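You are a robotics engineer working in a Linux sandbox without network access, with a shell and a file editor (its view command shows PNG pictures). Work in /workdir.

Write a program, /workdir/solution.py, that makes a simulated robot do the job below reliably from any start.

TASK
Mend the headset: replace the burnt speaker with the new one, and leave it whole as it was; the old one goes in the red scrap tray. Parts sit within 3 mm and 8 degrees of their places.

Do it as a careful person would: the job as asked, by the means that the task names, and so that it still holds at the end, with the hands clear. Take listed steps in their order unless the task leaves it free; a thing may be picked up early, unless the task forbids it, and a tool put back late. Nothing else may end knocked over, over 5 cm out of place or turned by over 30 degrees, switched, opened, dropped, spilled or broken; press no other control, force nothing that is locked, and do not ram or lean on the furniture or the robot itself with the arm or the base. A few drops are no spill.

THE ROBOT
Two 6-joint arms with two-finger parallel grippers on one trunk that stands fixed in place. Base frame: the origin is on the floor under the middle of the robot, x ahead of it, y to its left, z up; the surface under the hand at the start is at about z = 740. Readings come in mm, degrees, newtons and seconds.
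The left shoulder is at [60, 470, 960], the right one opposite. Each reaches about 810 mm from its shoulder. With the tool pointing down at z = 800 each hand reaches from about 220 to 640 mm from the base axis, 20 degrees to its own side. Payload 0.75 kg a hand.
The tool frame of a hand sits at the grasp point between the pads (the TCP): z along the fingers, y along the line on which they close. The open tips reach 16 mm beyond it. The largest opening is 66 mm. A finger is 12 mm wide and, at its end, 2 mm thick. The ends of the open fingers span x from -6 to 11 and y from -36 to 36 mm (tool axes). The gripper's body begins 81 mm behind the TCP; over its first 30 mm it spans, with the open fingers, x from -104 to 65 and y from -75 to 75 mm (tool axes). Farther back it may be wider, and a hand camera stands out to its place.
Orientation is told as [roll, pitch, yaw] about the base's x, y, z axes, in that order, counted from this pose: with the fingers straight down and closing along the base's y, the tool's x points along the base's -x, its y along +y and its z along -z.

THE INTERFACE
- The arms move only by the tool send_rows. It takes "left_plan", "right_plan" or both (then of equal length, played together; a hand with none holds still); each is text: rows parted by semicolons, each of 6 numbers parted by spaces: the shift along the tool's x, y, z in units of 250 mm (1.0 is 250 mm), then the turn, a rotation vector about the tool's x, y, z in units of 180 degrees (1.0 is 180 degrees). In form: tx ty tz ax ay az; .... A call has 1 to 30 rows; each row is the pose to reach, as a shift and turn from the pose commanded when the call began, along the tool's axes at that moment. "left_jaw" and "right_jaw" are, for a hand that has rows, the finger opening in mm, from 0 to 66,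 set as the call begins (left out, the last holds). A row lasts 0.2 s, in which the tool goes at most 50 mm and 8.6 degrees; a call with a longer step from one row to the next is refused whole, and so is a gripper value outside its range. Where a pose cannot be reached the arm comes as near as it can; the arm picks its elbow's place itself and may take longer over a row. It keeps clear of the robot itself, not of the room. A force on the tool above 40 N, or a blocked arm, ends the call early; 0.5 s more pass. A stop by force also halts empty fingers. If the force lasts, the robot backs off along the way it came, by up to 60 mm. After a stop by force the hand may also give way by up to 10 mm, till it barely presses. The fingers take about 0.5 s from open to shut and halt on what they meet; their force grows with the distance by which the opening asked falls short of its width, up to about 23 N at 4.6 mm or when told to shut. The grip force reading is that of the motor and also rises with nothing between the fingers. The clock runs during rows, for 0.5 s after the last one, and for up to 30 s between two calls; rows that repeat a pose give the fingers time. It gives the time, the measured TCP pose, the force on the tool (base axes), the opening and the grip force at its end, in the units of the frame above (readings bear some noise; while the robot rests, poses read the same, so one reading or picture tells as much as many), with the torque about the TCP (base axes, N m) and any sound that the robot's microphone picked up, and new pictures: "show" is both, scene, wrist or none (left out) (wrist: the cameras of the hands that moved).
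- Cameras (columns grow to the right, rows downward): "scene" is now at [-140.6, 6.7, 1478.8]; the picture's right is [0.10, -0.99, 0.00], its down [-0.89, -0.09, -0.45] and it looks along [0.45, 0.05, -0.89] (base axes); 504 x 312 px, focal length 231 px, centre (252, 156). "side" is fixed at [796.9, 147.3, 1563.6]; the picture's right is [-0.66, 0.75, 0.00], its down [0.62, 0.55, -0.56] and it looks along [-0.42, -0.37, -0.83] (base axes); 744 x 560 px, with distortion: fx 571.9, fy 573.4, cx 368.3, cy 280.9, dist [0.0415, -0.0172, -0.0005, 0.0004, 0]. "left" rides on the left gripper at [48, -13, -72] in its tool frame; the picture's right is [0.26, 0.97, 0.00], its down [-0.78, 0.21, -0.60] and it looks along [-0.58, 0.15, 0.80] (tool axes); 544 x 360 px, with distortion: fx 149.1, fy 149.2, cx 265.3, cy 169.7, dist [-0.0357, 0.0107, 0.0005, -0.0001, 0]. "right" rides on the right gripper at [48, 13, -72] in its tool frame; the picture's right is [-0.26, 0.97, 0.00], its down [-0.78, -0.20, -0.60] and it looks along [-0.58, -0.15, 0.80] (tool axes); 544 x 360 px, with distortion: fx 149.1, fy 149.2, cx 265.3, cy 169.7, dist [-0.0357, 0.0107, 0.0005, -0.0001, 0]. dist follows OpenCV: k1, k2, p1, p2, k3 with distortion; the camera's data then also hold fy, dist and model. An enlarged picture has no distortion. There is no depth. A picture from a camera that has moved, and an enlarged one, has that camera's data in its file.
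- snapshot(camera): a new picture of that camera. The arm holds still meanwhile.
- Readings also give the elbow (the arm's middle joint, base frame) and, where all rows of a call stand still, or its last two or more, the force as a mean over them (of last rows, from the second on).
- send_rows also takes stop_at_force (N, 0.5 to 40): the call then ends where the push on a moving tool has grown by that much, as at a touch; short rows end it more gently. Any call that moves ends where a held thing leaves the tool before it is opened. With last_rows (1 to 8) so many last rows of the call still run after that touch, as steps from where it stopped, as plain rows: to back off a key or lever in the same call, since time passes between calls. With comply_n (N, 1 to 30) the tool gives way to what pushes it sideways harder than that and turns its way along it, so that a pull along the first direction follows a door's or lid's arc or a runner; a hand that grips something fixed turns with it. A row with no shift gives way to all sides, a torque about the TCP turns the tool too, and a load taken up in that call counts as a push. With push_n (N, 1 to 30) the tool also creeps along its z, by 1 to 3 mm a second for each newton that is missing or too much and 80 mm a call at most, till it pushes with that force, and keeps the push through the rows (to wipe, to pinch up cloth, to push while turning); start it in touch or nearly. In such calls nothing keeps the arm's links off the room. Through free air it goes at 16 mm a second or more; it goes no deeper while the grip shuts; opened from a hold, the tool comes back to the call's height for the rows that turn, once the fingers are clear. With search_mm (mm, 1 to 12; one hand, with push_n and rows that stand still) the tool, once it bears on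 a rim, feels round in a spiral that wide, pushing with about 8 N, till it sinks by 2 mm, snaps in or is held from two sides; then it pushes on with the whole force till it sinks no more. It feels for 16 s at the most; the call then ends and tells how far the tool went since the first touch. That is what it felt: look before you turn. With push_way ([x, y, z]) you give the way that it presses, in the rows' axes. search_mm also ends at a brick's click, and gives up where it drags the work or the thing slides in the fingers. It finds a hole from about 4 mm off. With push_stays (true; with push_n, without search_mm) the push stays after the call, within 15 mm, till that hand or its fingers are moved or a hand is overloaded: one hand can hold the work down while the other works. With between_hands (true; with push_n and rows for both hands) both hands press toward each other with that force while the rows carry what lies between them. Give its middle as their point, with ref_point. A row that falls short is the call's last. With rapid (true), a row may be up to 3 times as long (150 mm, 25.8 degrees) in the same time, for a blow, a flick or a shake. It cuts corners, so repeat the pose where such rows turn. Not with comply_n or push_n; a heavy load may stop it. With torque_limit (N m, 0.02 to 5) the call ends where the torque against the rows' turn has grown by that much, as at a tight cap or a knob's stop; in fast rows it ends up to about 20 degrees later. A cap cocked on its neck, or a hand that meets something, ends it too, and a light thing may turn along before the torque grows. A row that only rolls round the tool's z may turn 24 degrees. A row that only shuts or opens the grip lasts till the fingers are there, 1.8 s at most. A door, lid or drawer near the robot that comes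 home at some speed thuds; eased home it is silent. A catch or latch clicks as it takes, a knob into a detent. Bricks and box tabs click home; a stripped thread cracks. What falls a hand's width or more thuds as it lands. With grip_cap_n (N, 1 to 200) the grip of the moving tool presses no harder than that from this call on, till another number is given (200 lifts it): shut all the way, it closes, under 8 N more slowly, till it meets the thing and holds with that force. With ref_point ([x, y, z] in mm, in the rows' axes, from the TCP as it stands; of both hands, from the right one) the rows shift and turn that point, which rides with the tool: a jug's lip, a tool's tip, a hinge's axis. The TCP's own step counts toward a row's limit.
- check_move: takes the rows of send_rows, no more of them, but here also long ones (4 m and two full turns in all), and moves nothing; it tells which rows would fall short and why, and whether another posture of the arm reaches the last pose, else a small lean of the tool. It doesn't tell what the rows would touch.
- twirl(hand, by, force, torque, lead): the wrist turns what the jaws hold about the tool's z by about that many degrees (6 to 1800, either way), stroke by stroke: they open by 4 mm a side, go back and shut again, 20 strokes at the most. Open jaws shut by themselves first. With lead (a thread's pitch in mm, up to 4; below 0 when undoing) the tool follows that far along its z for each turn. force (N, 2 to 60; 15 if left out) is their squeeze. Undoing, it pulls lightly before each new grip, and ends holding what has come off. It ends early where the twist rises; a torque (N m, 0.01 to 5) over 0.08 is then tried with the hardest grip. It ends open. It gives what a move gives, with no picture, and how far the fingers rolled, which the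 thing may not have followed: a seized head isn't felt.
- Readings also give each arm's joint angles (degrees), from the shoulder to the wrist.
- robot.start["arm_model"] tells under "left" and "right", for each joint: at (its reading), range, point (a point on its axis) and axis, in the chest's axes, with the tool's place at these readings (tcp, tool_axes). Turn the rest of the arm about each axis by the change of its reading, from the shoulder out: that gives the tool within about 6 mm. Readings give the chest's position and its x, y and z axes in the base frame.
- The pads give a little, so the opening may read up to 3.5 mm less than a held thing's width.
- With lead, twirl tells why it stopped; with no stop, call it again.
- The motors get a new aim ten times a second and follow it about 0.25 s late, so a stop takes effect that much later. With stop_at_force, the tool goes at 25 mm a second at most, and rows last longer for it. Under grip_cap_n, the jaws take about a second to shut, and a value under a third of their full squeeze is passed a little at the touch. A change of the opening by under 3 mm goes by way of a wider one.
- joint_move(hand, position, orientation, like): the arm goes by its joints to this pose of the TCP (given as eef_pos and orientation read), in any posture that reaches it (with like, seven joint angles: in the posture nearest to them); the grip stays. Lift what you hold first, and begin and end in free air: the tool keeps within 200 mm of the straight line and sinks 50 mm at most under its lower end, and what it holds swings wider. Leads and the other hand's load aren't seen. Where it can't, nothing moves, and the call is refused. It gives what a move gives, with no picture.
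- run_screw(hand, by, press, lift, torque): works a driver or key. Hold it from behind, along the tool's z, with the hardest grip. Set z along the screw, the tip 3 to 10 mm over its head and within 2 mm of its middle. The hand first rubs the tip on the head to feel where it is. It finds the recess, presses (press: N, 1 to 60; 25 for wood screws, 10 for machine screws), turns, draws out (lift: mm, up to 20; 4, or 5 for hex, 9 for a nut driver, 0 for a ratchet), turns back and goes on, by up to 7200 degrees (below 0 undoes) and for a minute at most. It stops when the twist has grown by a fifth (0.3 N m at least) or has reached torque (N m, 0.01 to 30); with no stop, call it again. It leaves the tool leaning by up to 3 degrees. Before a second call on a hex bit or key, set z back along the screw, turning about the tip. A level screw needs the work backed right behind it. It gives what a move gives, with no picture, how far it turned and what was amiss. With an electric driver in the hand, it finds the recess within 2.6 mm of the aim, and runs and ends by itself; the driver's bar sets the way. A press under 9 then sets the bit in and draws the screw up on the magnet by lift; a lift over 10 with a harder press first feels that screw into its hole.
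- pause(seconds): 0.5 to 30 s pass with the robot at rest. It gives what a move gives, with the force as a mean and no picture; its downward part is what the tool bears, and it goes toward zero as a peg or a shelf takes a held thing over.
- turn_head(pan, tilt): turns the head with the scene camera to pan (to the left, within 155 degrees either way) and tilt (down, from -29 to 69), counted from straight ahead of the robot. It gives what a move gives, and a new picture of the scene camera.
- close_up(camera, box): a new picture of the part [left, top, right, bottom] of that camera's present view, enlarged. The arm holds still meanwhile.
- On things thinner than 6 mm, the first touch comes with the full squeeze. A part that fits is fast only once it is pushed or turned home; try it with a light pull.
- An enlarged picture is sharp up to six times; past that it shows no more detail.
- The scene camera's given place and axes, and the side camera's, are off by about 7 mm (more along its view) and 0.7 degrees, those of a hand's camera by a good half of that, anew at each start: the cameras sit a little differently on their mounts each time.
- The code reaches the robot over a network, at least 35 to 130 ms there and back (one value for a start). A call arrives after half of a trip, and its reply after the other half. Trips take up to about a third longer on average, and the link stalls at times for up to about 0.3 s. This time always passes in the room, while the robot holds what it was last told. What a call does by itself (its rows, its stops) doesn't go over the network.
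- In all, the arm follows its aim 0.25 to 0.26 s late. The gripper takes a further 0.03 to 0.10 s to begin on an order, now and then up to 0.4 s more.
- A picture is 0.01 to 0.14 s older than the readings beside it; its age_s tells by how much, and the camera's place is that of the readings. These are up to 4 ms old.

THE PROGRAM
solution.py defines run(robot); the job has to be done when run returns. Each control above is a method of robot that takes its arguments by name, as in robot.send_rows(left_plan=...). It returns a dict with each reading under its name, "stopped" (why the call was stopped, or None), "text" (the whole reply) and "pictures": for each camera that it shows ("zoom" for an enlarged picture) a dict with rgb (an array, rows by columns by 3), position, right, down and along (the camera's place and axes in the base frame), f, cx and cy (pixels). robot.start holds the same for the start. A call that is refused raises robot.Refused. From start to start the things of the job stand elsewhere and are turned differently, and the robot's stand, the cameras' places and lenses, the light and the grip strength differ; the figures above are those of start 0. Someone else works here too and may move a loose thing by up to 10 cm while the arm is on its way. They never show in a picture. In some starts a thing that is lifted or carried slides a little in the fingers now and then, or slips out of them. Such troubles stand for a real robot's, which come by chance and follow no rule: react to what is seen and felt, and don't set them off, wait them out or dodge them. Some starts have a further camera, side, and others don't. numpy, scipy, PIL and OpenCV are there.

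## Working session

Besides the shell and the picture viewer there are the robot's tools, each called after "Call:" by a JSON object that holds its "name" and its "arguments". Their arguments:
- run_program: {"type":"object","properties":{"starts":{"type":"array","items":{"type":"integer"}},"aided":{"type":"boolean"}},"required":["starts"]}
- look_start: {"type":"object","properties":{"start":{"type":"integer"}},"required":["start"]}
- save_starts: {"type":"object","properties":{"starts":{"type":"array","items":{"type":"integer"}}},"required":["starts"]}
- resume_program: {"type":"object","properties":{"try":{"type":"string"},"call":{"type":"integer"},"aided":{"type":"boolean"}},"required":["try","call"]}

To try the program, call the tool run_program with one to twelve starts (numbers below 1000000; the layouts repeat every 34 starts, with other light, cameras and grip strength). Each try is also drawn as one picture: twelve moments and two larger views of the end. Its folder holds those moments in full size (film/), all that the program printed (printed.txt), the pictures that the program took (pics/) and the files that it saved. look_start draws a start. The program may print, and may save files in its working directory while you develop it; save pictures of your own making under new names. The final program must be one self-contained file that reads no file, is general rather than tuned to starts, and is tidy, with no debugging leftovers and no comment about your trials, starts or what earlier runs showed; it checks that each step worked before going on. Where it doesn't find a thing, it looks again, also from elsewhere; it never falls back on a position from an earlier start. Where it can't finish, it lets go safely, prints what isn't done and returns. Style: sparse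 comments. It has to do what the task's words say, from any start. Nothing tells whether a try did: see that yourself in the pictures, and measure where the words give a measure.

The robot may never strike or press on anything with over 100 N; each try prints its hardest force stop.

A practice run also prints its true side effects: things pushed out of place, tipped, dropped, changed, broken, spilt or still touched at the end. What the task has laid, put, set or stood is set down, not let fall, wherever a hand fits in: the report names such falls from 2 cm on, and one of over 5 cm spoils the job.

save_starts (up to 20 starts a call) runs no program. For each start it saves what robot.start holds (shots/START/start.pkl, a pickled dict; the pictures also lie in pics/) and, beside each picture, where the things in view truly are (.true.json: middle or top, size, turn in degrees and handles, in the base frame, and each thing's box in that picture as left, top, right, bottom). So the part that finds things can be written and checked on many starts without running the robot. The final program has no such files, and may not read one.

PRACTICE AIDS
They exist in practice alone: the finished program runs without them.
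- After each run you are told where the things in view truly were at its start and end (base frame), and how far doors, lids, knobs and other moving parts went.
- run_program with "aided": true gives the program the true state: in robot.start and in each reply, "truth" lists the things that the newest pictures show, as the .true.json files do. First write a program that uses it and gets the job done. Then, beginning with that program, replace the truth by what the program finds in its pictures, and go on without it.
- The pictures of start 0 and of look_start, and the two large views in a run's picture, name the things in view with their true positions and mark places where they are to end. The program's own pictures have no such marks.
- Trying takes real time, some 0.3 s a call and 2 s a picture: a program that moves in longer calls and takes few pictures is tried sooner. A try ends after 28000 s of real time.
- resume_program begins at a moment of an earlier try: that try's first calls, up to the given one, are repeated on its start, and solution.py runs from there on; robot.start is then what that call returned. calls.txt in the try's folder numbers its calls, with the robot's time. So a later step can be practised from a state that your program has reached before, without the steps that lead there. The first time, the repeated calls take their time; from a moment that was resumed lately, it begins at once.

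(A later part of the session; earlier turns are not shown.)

```bash
cd /workdir; cat src/c_hand.py src/d_parts.py
```

```text
# ---------------------------------------------------------------- the arms

JOINTS = [0, 1, 3, 4, 5, 6]
SAG = vec(0, 1.25, .4, 0, .15, 0)
PLAY = vec(.16, .98, .38, .07, .08, .22)
STILL = vec(.02, .03, .04, .05, .04, .1)
STIFFNESS = vec(43, 265, 227, 78, 37, 10.4)
TIP = vec(4.2, 0, 16)
WRIST = 216.
FINGER = [np.array(hull, float) for hull in (
    [(4.9, 0, 0), (-4.9, 0, 0), (4.9, 2, 0), (-4.9, 2, 0), (15, 26, -53), (16, 5, -54), (-25, 5, -56), (-24, 26, -54)],
    [(15, 6, -52), (15, 24, -53), (21, 5, -61), (23, 27, -61), (23, 6, -68), (23, 27, -70), (-28, 5, -59),
     (-23, 14, -103)],
    [(17, 11, -73), (17, 23, -65), (-23, 11, -72), (24, 5, -93), (7, 39, -93), (-25, 4, -96), (-25, 4, -59)])]


def on_finger(points, side, gap):
    return np.array(points, float) * (1, side, 1) + (0, side * gap / 2, 0)


def finger_edges(gap, camera_y):
    parts = []
    for s in (-1, 1):
        a, b, c, d, e = on_finger([(5.31, 2.91, -2), (8.94, 10.7, -20), (4.88, 0, 0), (-4.85, 0, 0), (-12, 1.9, -20)],
                                  s, gap)
        parts.append(segment(a, b, (1, s, .3), 20))
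        if gap / 2 - s * camera_y > 8:
            parts += [segment(c, d, (0, -s, 0), 12)[2:-2], segment(d, e, (0, -s, 0), 20)[2:]]
    return np.concatenate(parts)


class Hand:
    """An arm with soft, sticky joints. Its poses are those of the point between the fingertips."""

    def __init__(self, robot, side):
        self.robot, self.side = robot, side
        start = robot.start
        model = start['arm_model'][side]
        self.zero = np.array(model['at'])[JOINTS]
        self.points = np.array(model['point'])[JOINTS] + start['chest position']
        self.axes = unit(np.array(model['axis'])[JOINTS])
        self.limits = np.array(model['range'])[JOINTS]
        self.tcp = np.array(model['tcp']) + start['chest position'], orthonormal(np.transpose(model['tool_axes']))
        self.board = Pose(np.zeros(3), np.eye(3))
        self.error = np.zeros(9)
        self.cov = np.diag(vec(1.5, 1.5, 2.5, 2.5, 3, 2.5, 10, 10, 6) ** 2)
        # A joint rests at its command plus its sag, less its play in the way it last moved.
        self.sag, self.play = SAG, PLAY
        self.heard, self.out, self.known = '', True, False
        self.read(start)
        self.jaw = self.gap
        p, R, _ = self.chain(self.q)
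        self.lens = View(start['pictures'][side])
        self.told = R.T @ (self.lens.p - p), R.T @ self.lens.R
        self.mount, self.gain = (self.told[0] - TIP, self.told[1]), self.lens.gain
        self.command = self.q.copy()
        self.q_seen = self.q.copy()

    def chain(self, q):
        R, t, axes, points = np.eye(3), np.zeros(3), [], []
        for axis, point, angle in zip(self.axes, self.points, q - self.zero):
            axes.append(R @ axis)
            points.append(R @ point + t)
            turn = rot(axis * angle)
            t, R = t + R @ (point - turn @ point), R @ turn
        p = R @ self.tcp[0] + t
        J = np.r_[np.radians(np.cross(axes, p - np.array(points))).T, np.transpose(axes)]
        return p, R @ self.tcp[1], J

    def read(self, reply):
        self.reply = reply
        self.gap = reply[self.side + '_finger_gap']
        self.heard += ' '.join(line for line in reply.get('text', '').split('\n') if line.startswith('heard'))
        q = np.array(reply[self.side + '_joint angles'])[JOINTS]
        R = Rotation.from_euler('xyz', reply[self.side + '_orientation'], degrees=True).as_matrix() @ DOWN
        self.sense(q, reply[self.side + '_eef_pos'], R, .05)

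    def sense(self, q, p, R, doubt):
        p0, R0, J = self.chain(q)
        w = 1 / vec(.15, .15, .15, .06, .06, .06) ** 2
        miss = np.r_[p - p0, rotvec(R @ R0.T)]
        self.q = q + np.linalg.solve(J.T * w @ J + np.eye(6) / doubt ** 2, J.T * w @ miss)

    def pose(self, q=None, error=None):
        error = self.error if error is None else error
        p, R, _ = self.chain((self.q if q is None else q) + error[:6])
        origin, axes = self.board
        return Pose(axes.T @ (p + R @ TIP + error[6:] - origin), axes.T @ R)

    def shoulder(self):
        origin, axes = self.board
        return axes.T @ (self.points[1] - origin)

    def solve(self, p, R, q=None):
        """The joint readings at which the fingertips are there, or None."""
        origin, axes = self.board
        R = axes @ R
        p = axes @ p + origin - self.error[6:] - R @ TIP
        q = (self.q if q is None else q) + self.error[:6]
        for _ in range(40):
            p0, R0, J = self.chain(q)
            miss = np.r_[p - p0, rotvec(R @ R0.T)]
            if abs(miss).max() < 1e-3:
                q = wrap(q - self.error[:6])
                inside = (q > self.limits[:, 0] + 3).all() and (q < self.limits[:, 1] - 3).all()
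                return q if inside and q[2] > 17 else None
            step = np.linalg.solve(J.T @ J + 1e-4 * np.eye(6), J.T @ miss)
            q = q + step * min(1, 15 / abs(step).max())
            q[2] = max(q[2], 13 + self.error[2])
        return None

    def drive(self, command):
        p, R, _ = self.chain(command)
        angles = Rotation.from_matrix(R @ DOWN).as_euler('xyz', degrees=True)
        try:
            reply = self.robot.joint_move(hand=self.side, position=p.tolist(), orientation=angles.tolist(),
                                          like=np.insert(command, 2, 0).tolist())
        except self.robot.Refused:
            p0, R0, _ = self.chain(self.command)
            row = np.r_[R0.T @ (p - p0) / 250, rotvec(R0.T @ R) / 180]
            count = int(max(norm(row[:3]) / .1, norm(row[3:]) / .04)) + 1
            if count > 30:
                raise Trouble('the %s arm finds no way' % self.side)
            reply = self.rows(np.outer(np.arange(1, count + 1) / count, row))
        self.read(reply)
        self.command = self.q - self.sag if reply['stopped'] else command

    def rows(self, rows, **options):
        options[self.side + '_plan'] = '; '.join(' '.join('%.6f' % v for v in row) for row in rows)
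        return self.robot.send_rows(**options)

    def grip(self, gap, force=None, rows=4):
        options = {self.side + '_jaw': float(np.clip(gap, 0, 66))}
        if force:
            options['grip_cap_n'] = force
        self.read(self.rows(np.zeros((rows, 6)), **options))
        self.jaw = gap

    def go(self, p, R, force=None, straight=False):
        """Move the fingertips there, leading each joint by its lag.

        With a force (on the fingertips, upward) the joints' yield to it is made up for; without, the lag is learnt.
        A straight move first takes up the joints' play.
        """
        q = self.solve(p, R)
        if q is None:
            raise Trouble('the %s arm cannot reach %s' % (self.side, p.round()))
        start = self.q
        way = np.sign(q - start) * (abs(q - start) > STILL)
        lead = way * self.play - self.sag
        if force:
            J = self.chain(q + self.error[:6])[2]
            lead = lead - J[2] * force * np.degrees(1) ** 2 / 1000 / STIFFNESS
        if straight and abs(start + lead - self.command)[:3].max() > .6:
            self.drive(start + lead - .2 * way * self.play)
        self.drive(q + lead)
        if force is None and not self.reply['stopped']:
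            miss = (self.q - q).clip(-.6, .6)
            miss = miss * ((way * (self.q - start) > .03) | (way * miss < 0))
            self.sag = self.sag + .6 * miss
            self.play = np.clip(self.play - .1 * way * miss, .5 * PLAY, 1.8 * PLAY)
        return self.pose()[0] - p

    def reach(self, p, R, within):
        for _ in range(3):
            miss = self.go(p, R)
            if norm(miss * (1, 1, .4)) < within:
                break

    def picture(self, box=None):
        """A picture in the frame of the fingertips."""
        if box is None:
            reply = self.robot.snapshot(camera=self.side)
        else:
            reply = self.robot.close_up(camera=self.side, box=[int(round(v)) for v in box])
        view = View(reply['pictures'][self.side]) if box is None else View(reply['pictures']['zoom'], self.gain)
        self.gain = view.gain
        R = view.R @ self.told[1].T
        self.sense(self.q, view.p - R @ self.told[0], R, .3)
        view.p, view.R = self.mount
        for side in (-1, 1):
            for hull in FINGER:
                view.cover(on_finger(hull, side, self.gap))
        if box is None:
            view.free[int(.88 * view.size[1]):] = 0
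        return view

    def calibrate(self):
        """Find the camera's place from the outline of the fingers."""
        middle = self.lens.at(*self.mount).project(vec(0, 0, -8))
        shots = []
        for gap in (66, 40, 18):
            self.grip(gap)
            shots.append((self.picture(np.r_[middle - (105, 65), middle + (105, 75)]), self.gap))
        p0, R0 = self.mount
        grid = np.stack(np.meshgrid(*[np.arange(-16, 16.1, 1.6)] * 3), -1).reshape(-1, 3)
        score = 0
        for view, gap in shots:
            dark = cv2.GaussianBlur(-np.log(view.rgb.max(2) + 20), (0, 0), 3)
            edges = finger_edges(gap, p0[1])[::2]
            n = view.normals(edges)[1]
            uv = view.project(edges[None, :, 0] - grid[:, None])
            score = score + (sample(dark, uv - 4 * n) - sample(dark, uv + 4 * n)).clip(-1, .6).sum(1)
        x = np.r_[grid[score.argmax()], 0, 0, 0]
        for span in (8, 5, 3, 2):
            pairs = []
            for view, gap in shots:
                edges = finger_edges(gap, p0[1] + x[1])
                uv, n = view.at(p0 + x[:3], rot(x[3:]) @ R0).normals(edges)
                seen, drop = find_steps(-view.rgb.mean(2), uv, n, span)
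                ok = (drop > 12) & (uv > 3).all(1) & (uv < view.size - 4).all(1)
                pairs.append((view, edges[ok, 0], seen[ok], n[ok]))

            def miss(y):
                return np.concatenate([((view.at(p0 + y[:3], rot(y[3:]) @ R0).project(P) - seen) * n).sum(1)
                                       for view, P, seen, n in pairs])
            x, _ = robust_fit(miss, x, 0 * x, np.diag(vec(8, 8, 8, .35, .35, .35) ** -2), span / 4)
        self.mount = p0 + x[:3], rot(x[3:]) @ R0
        return (abs(miss(x)) < .6).sum() > 150

    def in_board(self, view, error=None):
        p, R = self.pose(error=error)
        return view.at(p + R @ self.mount[0], R @ self.mount[1])

    def look(self):
        """Take a picture and correct the hand's pose by the board in it; gives the view in the board's frame."""
        view = self.picture()
        way = abs(self.q - self.q_seen)
        drift = np.r_[.05 + .1 * np.minimum(way, 1) + .008 * way, [.15 + .02 * way[:3].max()] * 3]
        self.cov, self.q_seen = self.cov + np.diag(drift ** 2), self.q.copy()

        def place(x):
            return self.in_board(view, x)
        x, H, agree = fit_board(place, self.error, self.error, np.linalg.inv(self.cov), (7, 4, 2.5, 2))
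        edges = np.concatenate([BLUE_EDGES, WHITE_EDGES])[:, 0]
        expected = view.shows(place(x).project(edges)).sum()
        if agree < .5 * expected or self.cov[1, 1] > 1:
            wide = self.cov + np.diag(vec(.3, .3, .5, .5, .5, .5, 1, 1, 1) ** 2)
            other = search_board(place, self.error, wide)
            if other[2] > agree + 5:
                x, H, agree = other
        if agree >= max(30, .3 * expected):
            self.error, self.cov, self.known = x, np.linalg.inv(H), True
        self.agree = agree, int(expected)
        return place(self.error)

    def zoom(self, P):
        """An enlarged picture of these points, in the board's frame."""
        return self.in_board(self.picture(self.in_board(self.lens).box(P)))


# ---------------------------------------------------------------- the look of the parts

ANY, DARK, RED, ORANGE, BLUE = (0, 0, 0), (0, 0, -1), (1, -1, 0), (1, 0, -1), (0, -2, 2)
SPOKES = circle(0, 1, 72)[:, 0]
CORNERS = 23. * np.array([(1, 1, 0), (-1, 1, 0), (-1, -1, 0), (1, -1, 0)])
RACK_HOLES = np.outer((-60, -20, 20, 60), (0, 1, 0))
GRILLE = np.array([n * heading(90 + 360 * k / n) for n in (6, 12, 18) for k in range(n)])
Solid = collections.namedtuple('Solid', 'profile tint hollow', defaults=(ANY, False))
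Lines = collections.namedtuple('Lines', 'edges tint', defaults=(ANY,))
Circles = collections.namedtuple('Circles', 'radius z middles tint', defaults=(np.zeros((1, 3)), ANY))

# A shape lists turned solids (corners r, z about the part's middle) and circles on them, the upper ones first.
PAD = [Solid(np.sign(SPOKES[::2, :2]) * abs(SPOKES[::2, :2]) ** .7 * (8, 12.5) + (36, .5), ANY, True)]
SCREEN = [Solid([(27.5, 3.5), (27.5, -3.3)], RED)]
GASKET = [Solid([(23, 3.5), (22.9, -3.6), (16.5, 2.5), (16.5, 3.4)], ORANGE, True)]
SPEAKER = [Circles(7.55, 6.6), Circles(17.4, 7), Solid([(18.2, 6.55), (20, 5.3), (19.9, -.9)])]
PIN = [Circles(4.46, 8.6), Solid([(3.8, 9.4), (4.47, 8.57), (4.38, .3)]), Solid([(2.1, 0), (2.03, -8), (1.37, -9.25)])]
PLATE = [Circles(1.33, 6, GRILLE), Solid([(25.25, 5.75), (25.5, -3.4)]), Circles(3, -3.45, CORNERS),
         Solid([(39.05, -3.75), (39.05, -5.6)], BLUE)]
RACK_TOP = [Circles(3.15, 0, RACK_HOLES), Circles(2.35, -1.2, RACK_HOLES, DARK),
            Lines(rectangle((0, 0, 0), (22, 142), 0, (100, 12)))]
CUP = [Circles(2.25, -.3, CORNERS), Circles(27.6, -.1), Circles(41.1, .1)]


def silhouette(solid, view):
    """The outline of a solid, seen in its own frame; it is then covered in the view."""
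    profile = np.array(solid.profile, float)
    sight = profile @ (1, 1j) - (SPOKES @ view.p + 1j * view.p[2])[:, None]
    angle = np.angle(sight / sight.mean(1, keepdims=True)) * np.sign(view.p[2] - profile[:, 1].mean())
    edges, outlines = [], []
    for sign, corner in ((1, angle.argmax(1)), (-1, angle.argmin(1)))[:1 + solid.hollow]:
        line = (SPOKES * profile[corner, :1] + UP * profile[corner, 1:])[np.arange(-1, len(SPOKES))]
        uv = view.project(line)
        way = np.r_[0, np.linalg.norm(np.diff(uv, axis=0), axis=1).cumsum()]
        count = int(np.clip(way[-1] / 5, 12, 80))
        at = (np.arange(count) + .5) * way[-1] / count
        P, ahead = (np.transpose([np.interp(at + d, way, c) for c in line.T]) for d in (0, .01))
        edges.append(np.stack([P, unit(ahead - P), sign * unit(P * (1, 1, 0))], 1)[view.shows(view.project(P))])
        outlines.append(uv.round().astype(np.int32))
    cv2.fillPoly(view.free, outlines, 0)
    cv2.polylines(view.free, outlines, True, 0, 2)
    return np.concatenate(edges)


def trace(shape, view, pose, front=()):
    """The edges of a part that the parts in front leave in view (in its own frame), their tints and pieces."""
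    free = view.free.copy()
    for pieces, at in list(front) + [(shape, pose)]:
        found, local = [], view.within(at)
        local.free = free
        for number, piece in enumerate(pieces):
            if isinstance(piece, Solid):
                edges = silhouette(piece, local)
            elif isinstance(piece, Lines):
                edges = piece.edges[local.shows(local.project(piece.edges[:, 0]))]
            else:
                count = int(np.clip(piece.radius * view.scale(at.p) * 1.2, 6, 72))
                edges = np.tile(circle(UP * piece.z, piece.radius, count), (len(piece.middles), 1, 1))
                edges[:, 0] += np.repeat(piece.middles, count, 0)
                edges = edges[local.shows(local.project(edges[:, 0]))]
            found.append((edges, np.tile(vec(*piece.tint), (len(edges), 1)), np.full(len(edges), number)))
    return [np.concatenate(part) for part in zip(*found)]


def moved(pose, x):
    return Pose(pose.p + x[:3], rot(x[3:]) @ pose.R)


def scan(shape, view, pose, steps, grain, front=()):
    """How well the picture matches the part after each of these small moves."""
    edges, tints, _ = trace(shape, view, pose, front)
    if len(edges) < 10:
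        return np.zeros(len(steps))
    keep = np.linspace(0, len(edges) - 1, min(len(edges), 120)).astype(int)
    n = view.within(pose).normals(edges[keep])[1]
    uv, J = jacobian(lambda x: view.within(moved(pose, x)).project(edges[keep, 0]), np.zeros(6))
    uv = uv + np.moveaxis(J @ steps.T, -1, 0)
    blur = max(.7, .4 * grain * view.scale(pose.p))
    image = view.tones(round(blur * 2) / 2)
    drop = contrast(sample(image, uv - 1.3 * blur * n) - sample(image, uv + 1.3 * blur * n), tints[keep])
    return (np.tanh(drop / .25) * view.shows(uv)).sum(1) / max(len(keep), 30)


def settle(shape, view, pose, doubt, x, front=()):
    """Fit a part to the picture from the move x on; gives its pose and the share of its edges that were found."""
    info, scale = np.diag(doubt ** -2), view.scale(pose.p)
    for span in np.maximum(vec(1.6, 1, .6, .4) * scale, 1.5):
        edges, tints, _ = trace(shape, view, moved(pose, x), front)
        if len(edges) < 15:
            return pose, 0.
        uv, n = view.within(moved(pose, x)).normals(edges)
        seen, drop = find_steps(view.tones(0), uv, n, span, max(1, span / 6), tints)
        ok = (drop > .06) & view.shows(seen)
        if ok.sum() < 8:
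            return pose, 0.

        def miss(y):
            return ((view.within(moved(pose, y)).project(edges[ok, 0]) - seen[ok]) * n[ok]).sum(1)
        x, _ = robust_fit(miss, x, 0 * x, info, span / 3, max(.5, span / 5) * np.sqrt(ok.sum() / 20), 3)
    return moved(pose, x), (abs(miss(x)) < max(.8, .25 * scale)).sum() / len(edges)


def grid(reach, grain):
    axes = [np.linspace(-r, r, 2 * int(round(r / g)) + 1) * (r > g / 2) for r, g in zip(reach, grain)]
    return np.stack(np.meshgrid(*axes), -1).reshape(-1, len(reach))


def peaks(steps, score, count, apart):
    for _ in range(count):
        best = steps[score.argmax()]
        yield best
        score = np.where(np.linalg.norm(steps - best, axis=1) < apart, -1, score)


def fit(shape, view, pose, doubt, front=()):
    """Like settle, from a guess that is off by up to twice the doubt (mm and degrees)."""
    doubt = vec(*doubt)
    grain = max(1., doubt[:2].max() / 3)
    steps = grid(2 * doubt * (1, 1, 1, 0, 0, 1), (grain, grain, 4, 1, 1, 4))
    score = scan(shape, view, pose, steps, grain, front) - .005 * ((steps / doubt) ** 2).sum(1)
    fits = []
    for x in peaks(steps, score, 3, 2.5 * grain):
        fits.append(settle(shape, view, pose, doubt, x, front))
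        if fits[-1][1] > .8:
            break
    return max(fits, key=lambda result: result[1])


def ground(P):
    return np.where((abs(P[..., :2] - BOARD_MIDDLE[:2]) < BOARD_SIZE / 2).all(-1), BOARD_Z, TABLE_Z)


def resting(P, height):
    """The ways in which a part may lie there: flat, or tipped over the board's edge."""
    yield Pose(vec(P[0], P[1], ground(P) + height / 2), np.eye(3))
    out = abs(P[:2] - BOARD_MIDDLE[:2]) - BOARD_SIZE / 2
    if -20 < out.max() < 35:
        k = out.argmax()
        axis = np.cross(UP, np.eye(3)[k] * np.sign(P[k] - BOARD_MIDDLE[k]))
        for tilt in (18, 38):
            yield Pose(vec(P[0], P[1], TABLE_Z + height / 2 + tilt / 6), rot(axis * tilt))


def search(shape, height, view, middle, half):
    """Places in this area where the picture may show the part, with the share of its edges found there."""
    steps, found = grid((20, 20, 0, 0, 0, 0), (2.5,) * 6), []
    for cell in grid(half, (40, 40)) + middle[:2]:
        for pose in resting(cell, height):
            if view.shows(view.project(pose.p)) and view.scale(pose.p) > .45:
                score = scan(shape, view, pose, steps, 2.5)
                found.append((score.max(), moved(pose, steps[score.argmax()])))
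    found.sort(key=lambda result: -result[0])
    return [fit(shape, view, pose, (2.5, 2.5, 3, 8, 8, .1)) for _, pose in found[:10]]


def find_tray(view, middle, half):
    """The middle of the tray's floor and how sure that is."""
    rgb, seen, P = overhead(view, middle, np.add(half, 50), BOARD_Z + 9, .5)
    votes = np.where(rgb[..., 0] > 1.7 * rgb[..., 1:].max(-1) + 25, 1, -1) * seen.astype(np.float32)
    offsets, best = grid((66, 66), (2, 2)), (0, None)
    for yaw in range(0, 90, 10):
        square = abs(offsets @ rot([0, 0, yaw])[:2, :2]).max(1).reshape(67, 67)
        kernel = ((square < 44) * 1. - ((square > 48) & (square < 58))).astype(np.float32)
        score = cv2.filter2D(votes, -1, kernel / abs(kernel).sum(), borderType=cv2.BORDER_CONSTANT)
        if score.max() > best[0]:
            best = score.max(), P.reshape(-1, 3)[score.argmax()]
    if best[0] < .4:
        return None, 0
    floor = ground(best[1]) + 4
    return view.on_plane(view.project(best[1]), floor + 5)[0] - 5 * UP, best[0]
```

```bash
cd /workdir; cat src/e_plan.py; cat devrun.py; cat dev.py; cat solution.py
```

```text
# ---------------------------------------------------------------- choosing a grip

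class Part:
    """A part of the headset. Its pose is that of its middle; seat and hold are counted from the cup's face and it."""

    def __init__(self, name, shape, radius, height, seat, width, opening, hold, snaps=False, spins=False, tone=0):
        self.name, self.shape, self.radius, self.height, self.seat = name, shape, radius, height, seat
        self.width, self.opening, self.hold = width, opening, hold
        self.snaps, self.spins, self.tone = snaps, spins, tone
        self.pose, self.where = Pose(UP * CUP_Z + seat, np.eye(3)), 'cup'

    def rim(self, pose=None, margin=0):
        p, R = pose or self.pose
        return np.concatenate([SPOKES[::6] * (self.radius + margin) + UP * s * self.height / 2
                               for s in (-1, 1)]) @ R.T + p

    def block(self):
        return [*self.pose.p[:2], self.radius, self.rim()[:, 2].max()]


CUP_Z = 767.
YAWS = np.arange(0, 360, 10)
LEANS = np.arange(-24, 37, 4)
Grip = collections.namedtuple('Grip', 'cost hand held turn')
# Things to keep clear of are upright cylinders: x, y, radius and top.
HEADSET = np.array([(0, 0, 50, 760), (0, -138, 50, 795), (48, 0, 12, 772), (48, -138, 12, 772)]
                   + [(x, -69 + s * y, 16, 793) for s in (-1, 1)
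                      for x, y in ((76, 69), (96, 68), (116, 62), (134, 52), (149, 38), (159, 21), (163, 0))]
                   + [(RACK[0], RACK[1] + y, 13, RACK[2]) for y in range(-60, 61, 10)], float)


def hand_points(gap):
    points = [(65, y, -88) for y in (-30, 0, 30)] + [(-104, y, -97) for y in (-40, 0, 40)]
    points += [(x, y, -97) for x in (-30, 30) for y in (-75, 75)]
    for d in (0, 3, 6, 9, 14, 22, 32, 44, 56):
        section = [(4.9 + .2 * d, 0), (-4.9 - .36 * d, 0), (0, 0), (4.9 + .2 * d, 2 + .44 * d),
                   (-4.9 - .36 * d, 2 + .44 * d), (0, 2 + .44 * d)]
        points += [(x, s * (gap / 2 + y), -d) for x, y in section for s in (-1, 1)]
    return np.array(points, float)


def holds(part):
    """Ways to hold a level part: the fingertips' places and turns about its middle (kind by yaw), and their costs."""
    is_pin = part.shape is PIN
    sides = (-36, 36) if part.shape is PAD else (0,)
    p, R, cost = [], [], []
    for lean, side, ahead in itertools.product(LEANS, sides, (-3, -1.5, 0, 1.5, 3, 4.5) if is_pin else (0,)):
        sin, cos = np.sin(np.radians(lean)), np.cos(np.radians(lean))
        off_pad = abs(ahead * cos - 3 * sin) * is_pin
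        if off_pad < 3.6:
            p.append(vec(ahead, side, part.hold + 3.5 * abs(sin) * (not is_pin)))
            R.append(tool(0, lean))
            cost.append(((lean - (16 if is_pin else 4)) / 14) ** 2 + (off_pad / 1.8) ** 2)
    turns = np.array([rot([0, 0, yaw]) for yaw in YAWS])
    return np.einsum('yij,kj->kyi', turns, p), np.einsum('yij,kjl->kyil', turns, R), np.array(cost)[:, None]


def crowding(part, p, R, blocks):
    """The cost of how near the hand comes to other things in these poses."""
    points = np.concatenate([hand_points(part.opening), hand_points(part.width)[12:40]])
    P = (p[..., None, :] + points @ np.swapaxes(R, -1, -2)).astype(np.float32)
    low = (P[..., 2] - ground(P)).min(-1)
    clear = np.full(p.shape[:-1], 9.)
    for x, y, radius, top in blocks[np.linalg.norm(blocks[:, :2] - p[0, 0, :2], axis=1) < blocks[:, 2] + 170]:
        gap = np.maximum(np.hypot(P[..., 0] - x, P[..., 1] - y) - radius, 2 * (P[..., 2] - top))
        clear = np.minimum(clear, gap.min(-1))
    return ((4 - clear).clip(0) / 1.7) ** 2 + 30 * (1 - clear).clip(0) + 30 * (.3 - low).clip(0)


def strain(hand, p, R):
    """The cost of these poses to the arm: a long reach, or a wrist turned far from straight."""
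    arm = p - R[..., 2] * WRIST - hand.shoulder()
    reach = np.linalg.norm(arm, axis=-1)
    twist = np.degrees(np.arccos((unit(arm[..., :2]) * -unit(R[..., :2, 0])).sum(-1).clip(-1, 1)))
    return ((reach - 540).clip(0) / 18) ** 2 + 3 * (reach - 588).clip(0) + (twist / 90) ** 2 + (twist - 150).clip(0)


def efforts(hands, part, pose, blocks):
    """For each hand, the cost of each hold on the part in this pose."""
    p, R, cost = holds(part)
    tilt = level(pose.R)[0]
    p, R = p @ tilt.T + pose.p, tilt @ R
    slant = np.degrees(np.arccos(-R[..., 2, 2].clip(-1, 1)))
    cost = cost / 2 + crowding(part, p, R, blocks) + ((slant - 25).clip(0) / 8) ** 2 + (8 * R[..., 2, 1]) ** 2
    return np.array([cost + strain(hand, p, R) for hand in hands])


def choose(hands, part, goal, here, there):
    """The cheapest grip that suits both ends of a carry, and the turn about the vertical between them."""
    p, R, _ = holds(part)
    yaw = level(part.pose.R)[1]
    turns = wrap(YAWS) if part.spins else [wrap(level(goal.R)[1] - yaw)]
    total = np.stack([here + np.roll(there, -int(round(turn / 10)), -1) + abs(turn) / 120 for turn in turns], -1)
    for index in np.argsort(total, axis=None)[:60]:
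        h, kind, k, t = np.unravel_index(index, total.shape)
        held = inverse(compose(Pose(np.zeros(3), rot([0, 0, -yaw])), Pose(p[kind, k], R[kind, k])))
        end = Pose(goal.p, level(goal.R)[0] @ rot([0, 0, yaw + turns[t]]))
        if all(hands[h].solve(*compose(pose, inverse(held))) is not None for pose in (part.pose, end)):
            return Grip(total[h, kind, k, t], hands[h], held, turns[t])
    return Grip(np.inf, None, None, 0)
"""Instrumented run of src/* (logs to dev.txt, views to views.pkl)."""
from dev import *
import cv2,time,traceback,functools
STATE=dict(job=None,C=None,depth=0,n=0,t=0)
def truth(reply):
    if 'truth' in reply and STATE['C'] is not None:
        STATE['T']=[(t['name'],np.array(t['centre'])-STATE['C'],t.get('tilt'),t.get('yaw')) for t in reply['truth'] if 'centre' in t]
KEY={'ear pad':'ear pad','dust screen':'screen','pin':'pin','plate':'plate','gasket':'gasket','burnt speaker':'burnt','new speaker':'new speaker'}
def tstr(part):
    c=[t for t in STATE.get('T',()) if KEY[part.name] in t[0]]
    if not c: return ''
    t=min(c,key=lambda t:S.norm(t[1]-part.pose.p)); return ' TRUE %s t%s y%s'%(F(t[1],0),t[2],t[3])
def L(*a): log('%6.1f'%STATE['t']+' '*STATE['depth'],*a)
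class Robot:
    def __init__(s,r): s.r=r; s.Refused=r.Refused; s.start=r.start
    def __getattr__(s,n):
        f=getattr(s.r,n)
        def g(**k):
            STATE['n']+=1
            try: r=f(**k)
            except s.Refused as e: L('REFUSED',n,e); raise
            STATE['t']=r.get('time',STATE['t'])
            if n in('snapshot','close_up','turn_head'): truth(r)
            extra=' | '.join(l for l in r['text'].split('\n') if l.startswith('heard'))
            if r.get('stopped') or extra: L('!!',r.get('stopped') or '',extra)
            return r
        return g
def store(tag,view,h=None):
    v=S.copy.copy(view); v.rgb=cv2.imencode('.jpg',np.round(v.rgb/v.gain).clip(0,255).astype(np.uint8),[1,95,cv2.IMWRITE_JPEG_SAMPLING_FACTOR,cv2.IMWRITE_JPEG_SAMPLING_FACTOR_444])[1]
    v.free=np.packbits(v.free>.5,axis=1); v.packed=True; v.blurred={}
    d=dict(tag=tag,view=v,truth=STATE.get('T'),fits=[],time=STATE['t'])
    if h is not None: d.update(pose=h.pose(),q=h.q.copy(),gap=h.gap,side=h.side,error=h.error.copy(),mount=h.mount)
    flush(); STATE['pending']=d; STATE['k']=STATE.get('k',-1)+1; STATE['view']=view
def flush():
    d=STATE.pop('pending',None)
    if d:
        with open('views.pkl','ab') as f: pickle.dump(d,f)
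def wrapm(cls,name,after=None,before=None):
    f=getattr(cls,name)
    @functools.wraps(f)
    def g(self,*a,**k):
        if before: before(self,*a,**k); STATE['depth']+=1
        try: r=f(self,*a,**k)
        except Exception as e:
            if before: L('raised',type(e).__name__,e)
            raise
        finally:
            if before: STATE['depth']-=1
        if after: after(self,r,*a,**k)
        return r
    setattr(cls,name,g)
def shape_name(sh):
    for n in('PAD','SCREEN','GASKET','SPEAKER','PIN','PLATE','CUP','RACK_TOP'):
        if getattr(S,n)[0] is sh[0]: return n+('' if len(sh)==len(getattr(S,n)) else '[:%d]'%len(sh))
def instrument():
    H,J=S.Hand,S.Job
    wrapm(H,'go',lambda h,r,p,R,force=None,straight=False:L(h.side[0],'go',F(p),'miss',F(r),'' if force is None else 'f%.1f'%force,'F%s'%F(h.reply[h.side+'_contact_force'],0) if force else ''))
    wrapm(H,'grip',lambda h,r,gap,*a:L('grip',gap,'->',h.gap))
    wrapm(H,'calibrate',lambda h,r:L('calib',r,F(h.mount[0])))
    def lk(h,v): store('look',v,h); L('look #%d'%STATE['k'],h.agree,'jump',F(h.pose().p-STATE['p0']))
    f=H.look
    def look(h): STATE['p0']=h.pose().p; v=f(h); lk(h,v); return v
    H.look=look
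    wrapm(H,'zoom',lambda h,v,P:(store('zoom',v,h),L('zoom #%d'%STATE['k'],'call',STATE['n'])))
    wrapm(J,'head_zoom',lambda j,v,P:(store('head',v),L('headzoom #%d'%STATE['k'])))
    fit=S.fit; search=S.search
    def fit2(shape,view,pose,doubt,front=()):
        r=fit(shape,view,pose,doubt,front)
        if not STATE.get('quiet'):
            v=STATE['view']; T=S.compose(S.Pose(v.p,v.R),S.inverse(S.Pose(view.p,view.R))); P=S.compose(T,r[0])
            L('  fit',shape_name(shape),PS(P),'d',F(r[0].p-pose.p),'q%.2f'%r[1])
            if 'pending' in STATE: STATE['pending']['fits'].append((shape_name(shape),P,r[1],S.compose(T,pose)))
        return r
    def search2(*a):
        STATE['quiet']=1; r=search(*a); STATE['quiet']=0; L('  search',' '.join('%s%.2f'%(F(p.p,0),q) for p,q in sorted(r,key=lambda r:-r[1])[:4])); return r
    S.fit=fit2; S.search=search2
    ft=S.find_tray
    def ft2(*a):
        r=ft(*a); L('  tray',r[0] is not None and F(r[0]),'%.2f'%r[1],[F(t[1],0) for t in STATE.get('T',()) if 'tray' in t[0]]); return r
    S.find_tray=ft2
    def planned(j,g,part,goal):
        if g.hand:
            p,R=S.compose(part.pose,S.inverse(g.held)); L('plan',g.hand.side,'cost %.1f yaw %.0f lean %.0f turn %.0f'%(g.cost,S.bearing(-R[:,0]),np.degrees(np.arcsin(-R[2,0])),g.turn),'off',F(p-part.pose.p),'goal',F(goal.p))
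    wrapm(J,'plan',planned)
    for n in('pick','locate','press'): wrapm(J,n,before=lambda j,*a,n=n:L(n.upper(),[x.name for x in a if isinstance(x,S.Part)]))
    wrapm(J,'carry',before=lambda j,p,*a:L('=== CARRY',p.name,'call',STATE['n']))
    for n in('set_down','insert'): wrapm(J,n,before=lambda j,*a,n=n:L(n.upper()))
    wrapm(J,'work',lambda j,r,*a:L('work ->',r),lambda j,h,pose,way,*a:L('work',way))
    wrapm(J,'lower',lambda j,r,*a:L('lowered, short %.1f'%r))
    wrapm(J,'measure',lambda j,r,h,p:L('measure',r,PS(p.pose)+tstr(p)))
    wrapm(J,'see_held',lambda j,r,h,v:L('held',r,F(j.held.p),PS(j.holding.pose)+tstr(j.holding)))
    wrapm(J,'seated',lambda j,r,h,p:L('SEATED',r,PS(p.pose)+tstr(p),'cup',PS(j.cup)))
def main(robot,body=None):
    for t in robot.start.get('truth',()):
        if t['name']=='black ear pad' and STATE['C'] is None: STATE['C']=np.array(t['centre'])*[1,1,0]
    instrument(); t0=time.time()
    try: (body or S.run)(Robot(robot))
    except Exception: log(traceback.format_exc()); print(traceback.format_exc()[-600:])
    flush(); log('END real %.0f s, calls %d'%(time.time()-t0,STATE['n']))
"""dev helpers: exec the src parts into one namespace, log pictures, checkpoint."""
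import glob,pickle,sys,types,os
import numpy as np
np.set_printoptions(precision=2,suppress=True,linewidth=220)
S=types.ModuleType('S'); sys.modules['S']=S
for f in sorted(glob.glob('/workdir/src/*.py')): exec(compile(open(f).read(),f,'exec'),S.__dict__)
def log(*a):
    with open('dev.txt','a') as f: print(*a,file=f)
def F(v,n=1): return '['+' '.join('%.*f'%(n,a) for a in v)+']'
def st(h,tag=''):
    p,R=h.pose(); r=h.reply
    extra=' | '.join(l for l in r['text'].split('\n') if not l.startswith(('left','right','time','chest','head')))
    log(f"{r['time']:.1f}",h.side[0],tag,F(p),'off',F(h.q-h.command),'F',F(r[h.side+'_contact_force'],0),'gap',h.gap,r['stopped'] or '',extra)
def keep(tag,view,h=None,**kw):
    v=S.copy.copy(view); v.rgb=np.round(v.rgb/v.gain).astype(np.uint8); v.free=np.packbits(v.free>.5,axis=1); v.packed=True; v.blurred={}
    d=dict(tag=tag,view=v,**kw)
    if h is not None: d.update(pose=h.pose(),q=h.q.copy(),gap=h.gap,side=h.side,error=h.error.copy(),mount=h.mount,time=h.reply['time'])
    with open('views.pkl','ab') as f: pickle.dump(d,f)
    return view
def views(run,want=None):
    out=[]
    if not run.startswith('runs'): run=glob.glob('/workdir/runs/%s*'%run)[0]
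    with open(run+'/views.pkl','rb') as f:
        k=-1
        while True:
            try: d=pickle.load(f)
            except EOFError: return out
            k+=1; d['k']=k
            if want and not want(d): continue
            v=d['view']
            if v.rgb.ndim<3: v.rgb=S.cv2.imdecode(v.rgb,1)
            if getattr(v,'packed',False): v.free=np.unpackbits(v.free,axis=1)[:,:v.rgb.shape[1]]
            if not hasattr(v,'gain'): v.gain=np.array([.85,.8,.8])
            v.rgb=v.rgb.astype(np.float32)*np.float32(v.gain); v.free=v.free.astype(np.float32); v.blurred={}; out.append(d)
class P(pickle.Pickler):
    def persistent_id(s,o): return 'robot' if o is s.robot else None
def save(name,obj,robot,t=None):
    with open(name+'.ckpt','wb') as f: p=P(f); p.robot=robot; p.dump(obj)
    log('CHECKPOINT',name,t)
def restore(path,robot):
    u=pickle.Unpickler(open('/workdir/runs/'+path+'.ckpt','rb')); u.persistent_load=lambda i:robot
    return u.load()
def draw(im,uv,col=(255,0,255),r=14):
    import cv2
    for u,v in np.reshape(uv,(-1,2)):
        if abs(u)<1e4 and abs(v)<1e4: cv2.circle(im,(int(u*16),int(v*16)),r,col,-1,cv2.LINE_AA,4)
def sheet(ims,cols=3,w=544,out='/workdir/pics/m1.png',tags=None):
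    import cv2
    from PIL import Image
    h=int(w*360/544); ims=[cv2.resize(np.clip(i,0,255).astype(np.uint8),(w,h),interpolation=cv2.INTER_AREA) for i in ims]
    for k,i in enumerate(ims): cv2.putText(i,str(tags[k] if tags else k),(3,12),0,.45,(255,255,0),1,cv2.LINE_AA)
    while len(ims)%cols: ims.append(ims[0]*0)
    Image.fromarray(np.vstack([np.hstack(ims[i:i+cols]) for i in range(0,len(ims),cols)])).save(out)
def overlay(view,shape,pose,hidden=(),im=None,col=(0,255,0)):
    if im is None: im=np.ascontiguousarray((255*(view.rgb.clip(0,255)/255)**.8).astype(np.uint8))
    e=S.trace(shape,view,pose,hidden)[0]
    if len(e): draw(im,view.project(e[:,0]@pose.R.T+pose.p),col,12)
    return im
def PS(pose):
    r=S.rotvec(S.swing(S.UP,pose.R[:,2])); return F(pose.p)+' t'+F(r[:2])+' y%.1f'%S.bearing((S.swing(pose.R[:,2],S.UP)@pose.R)[:,0])
import sys; sys.path.insert(0,'/workdir')
import devrun
def run(robot): devrun.main(robot)
```

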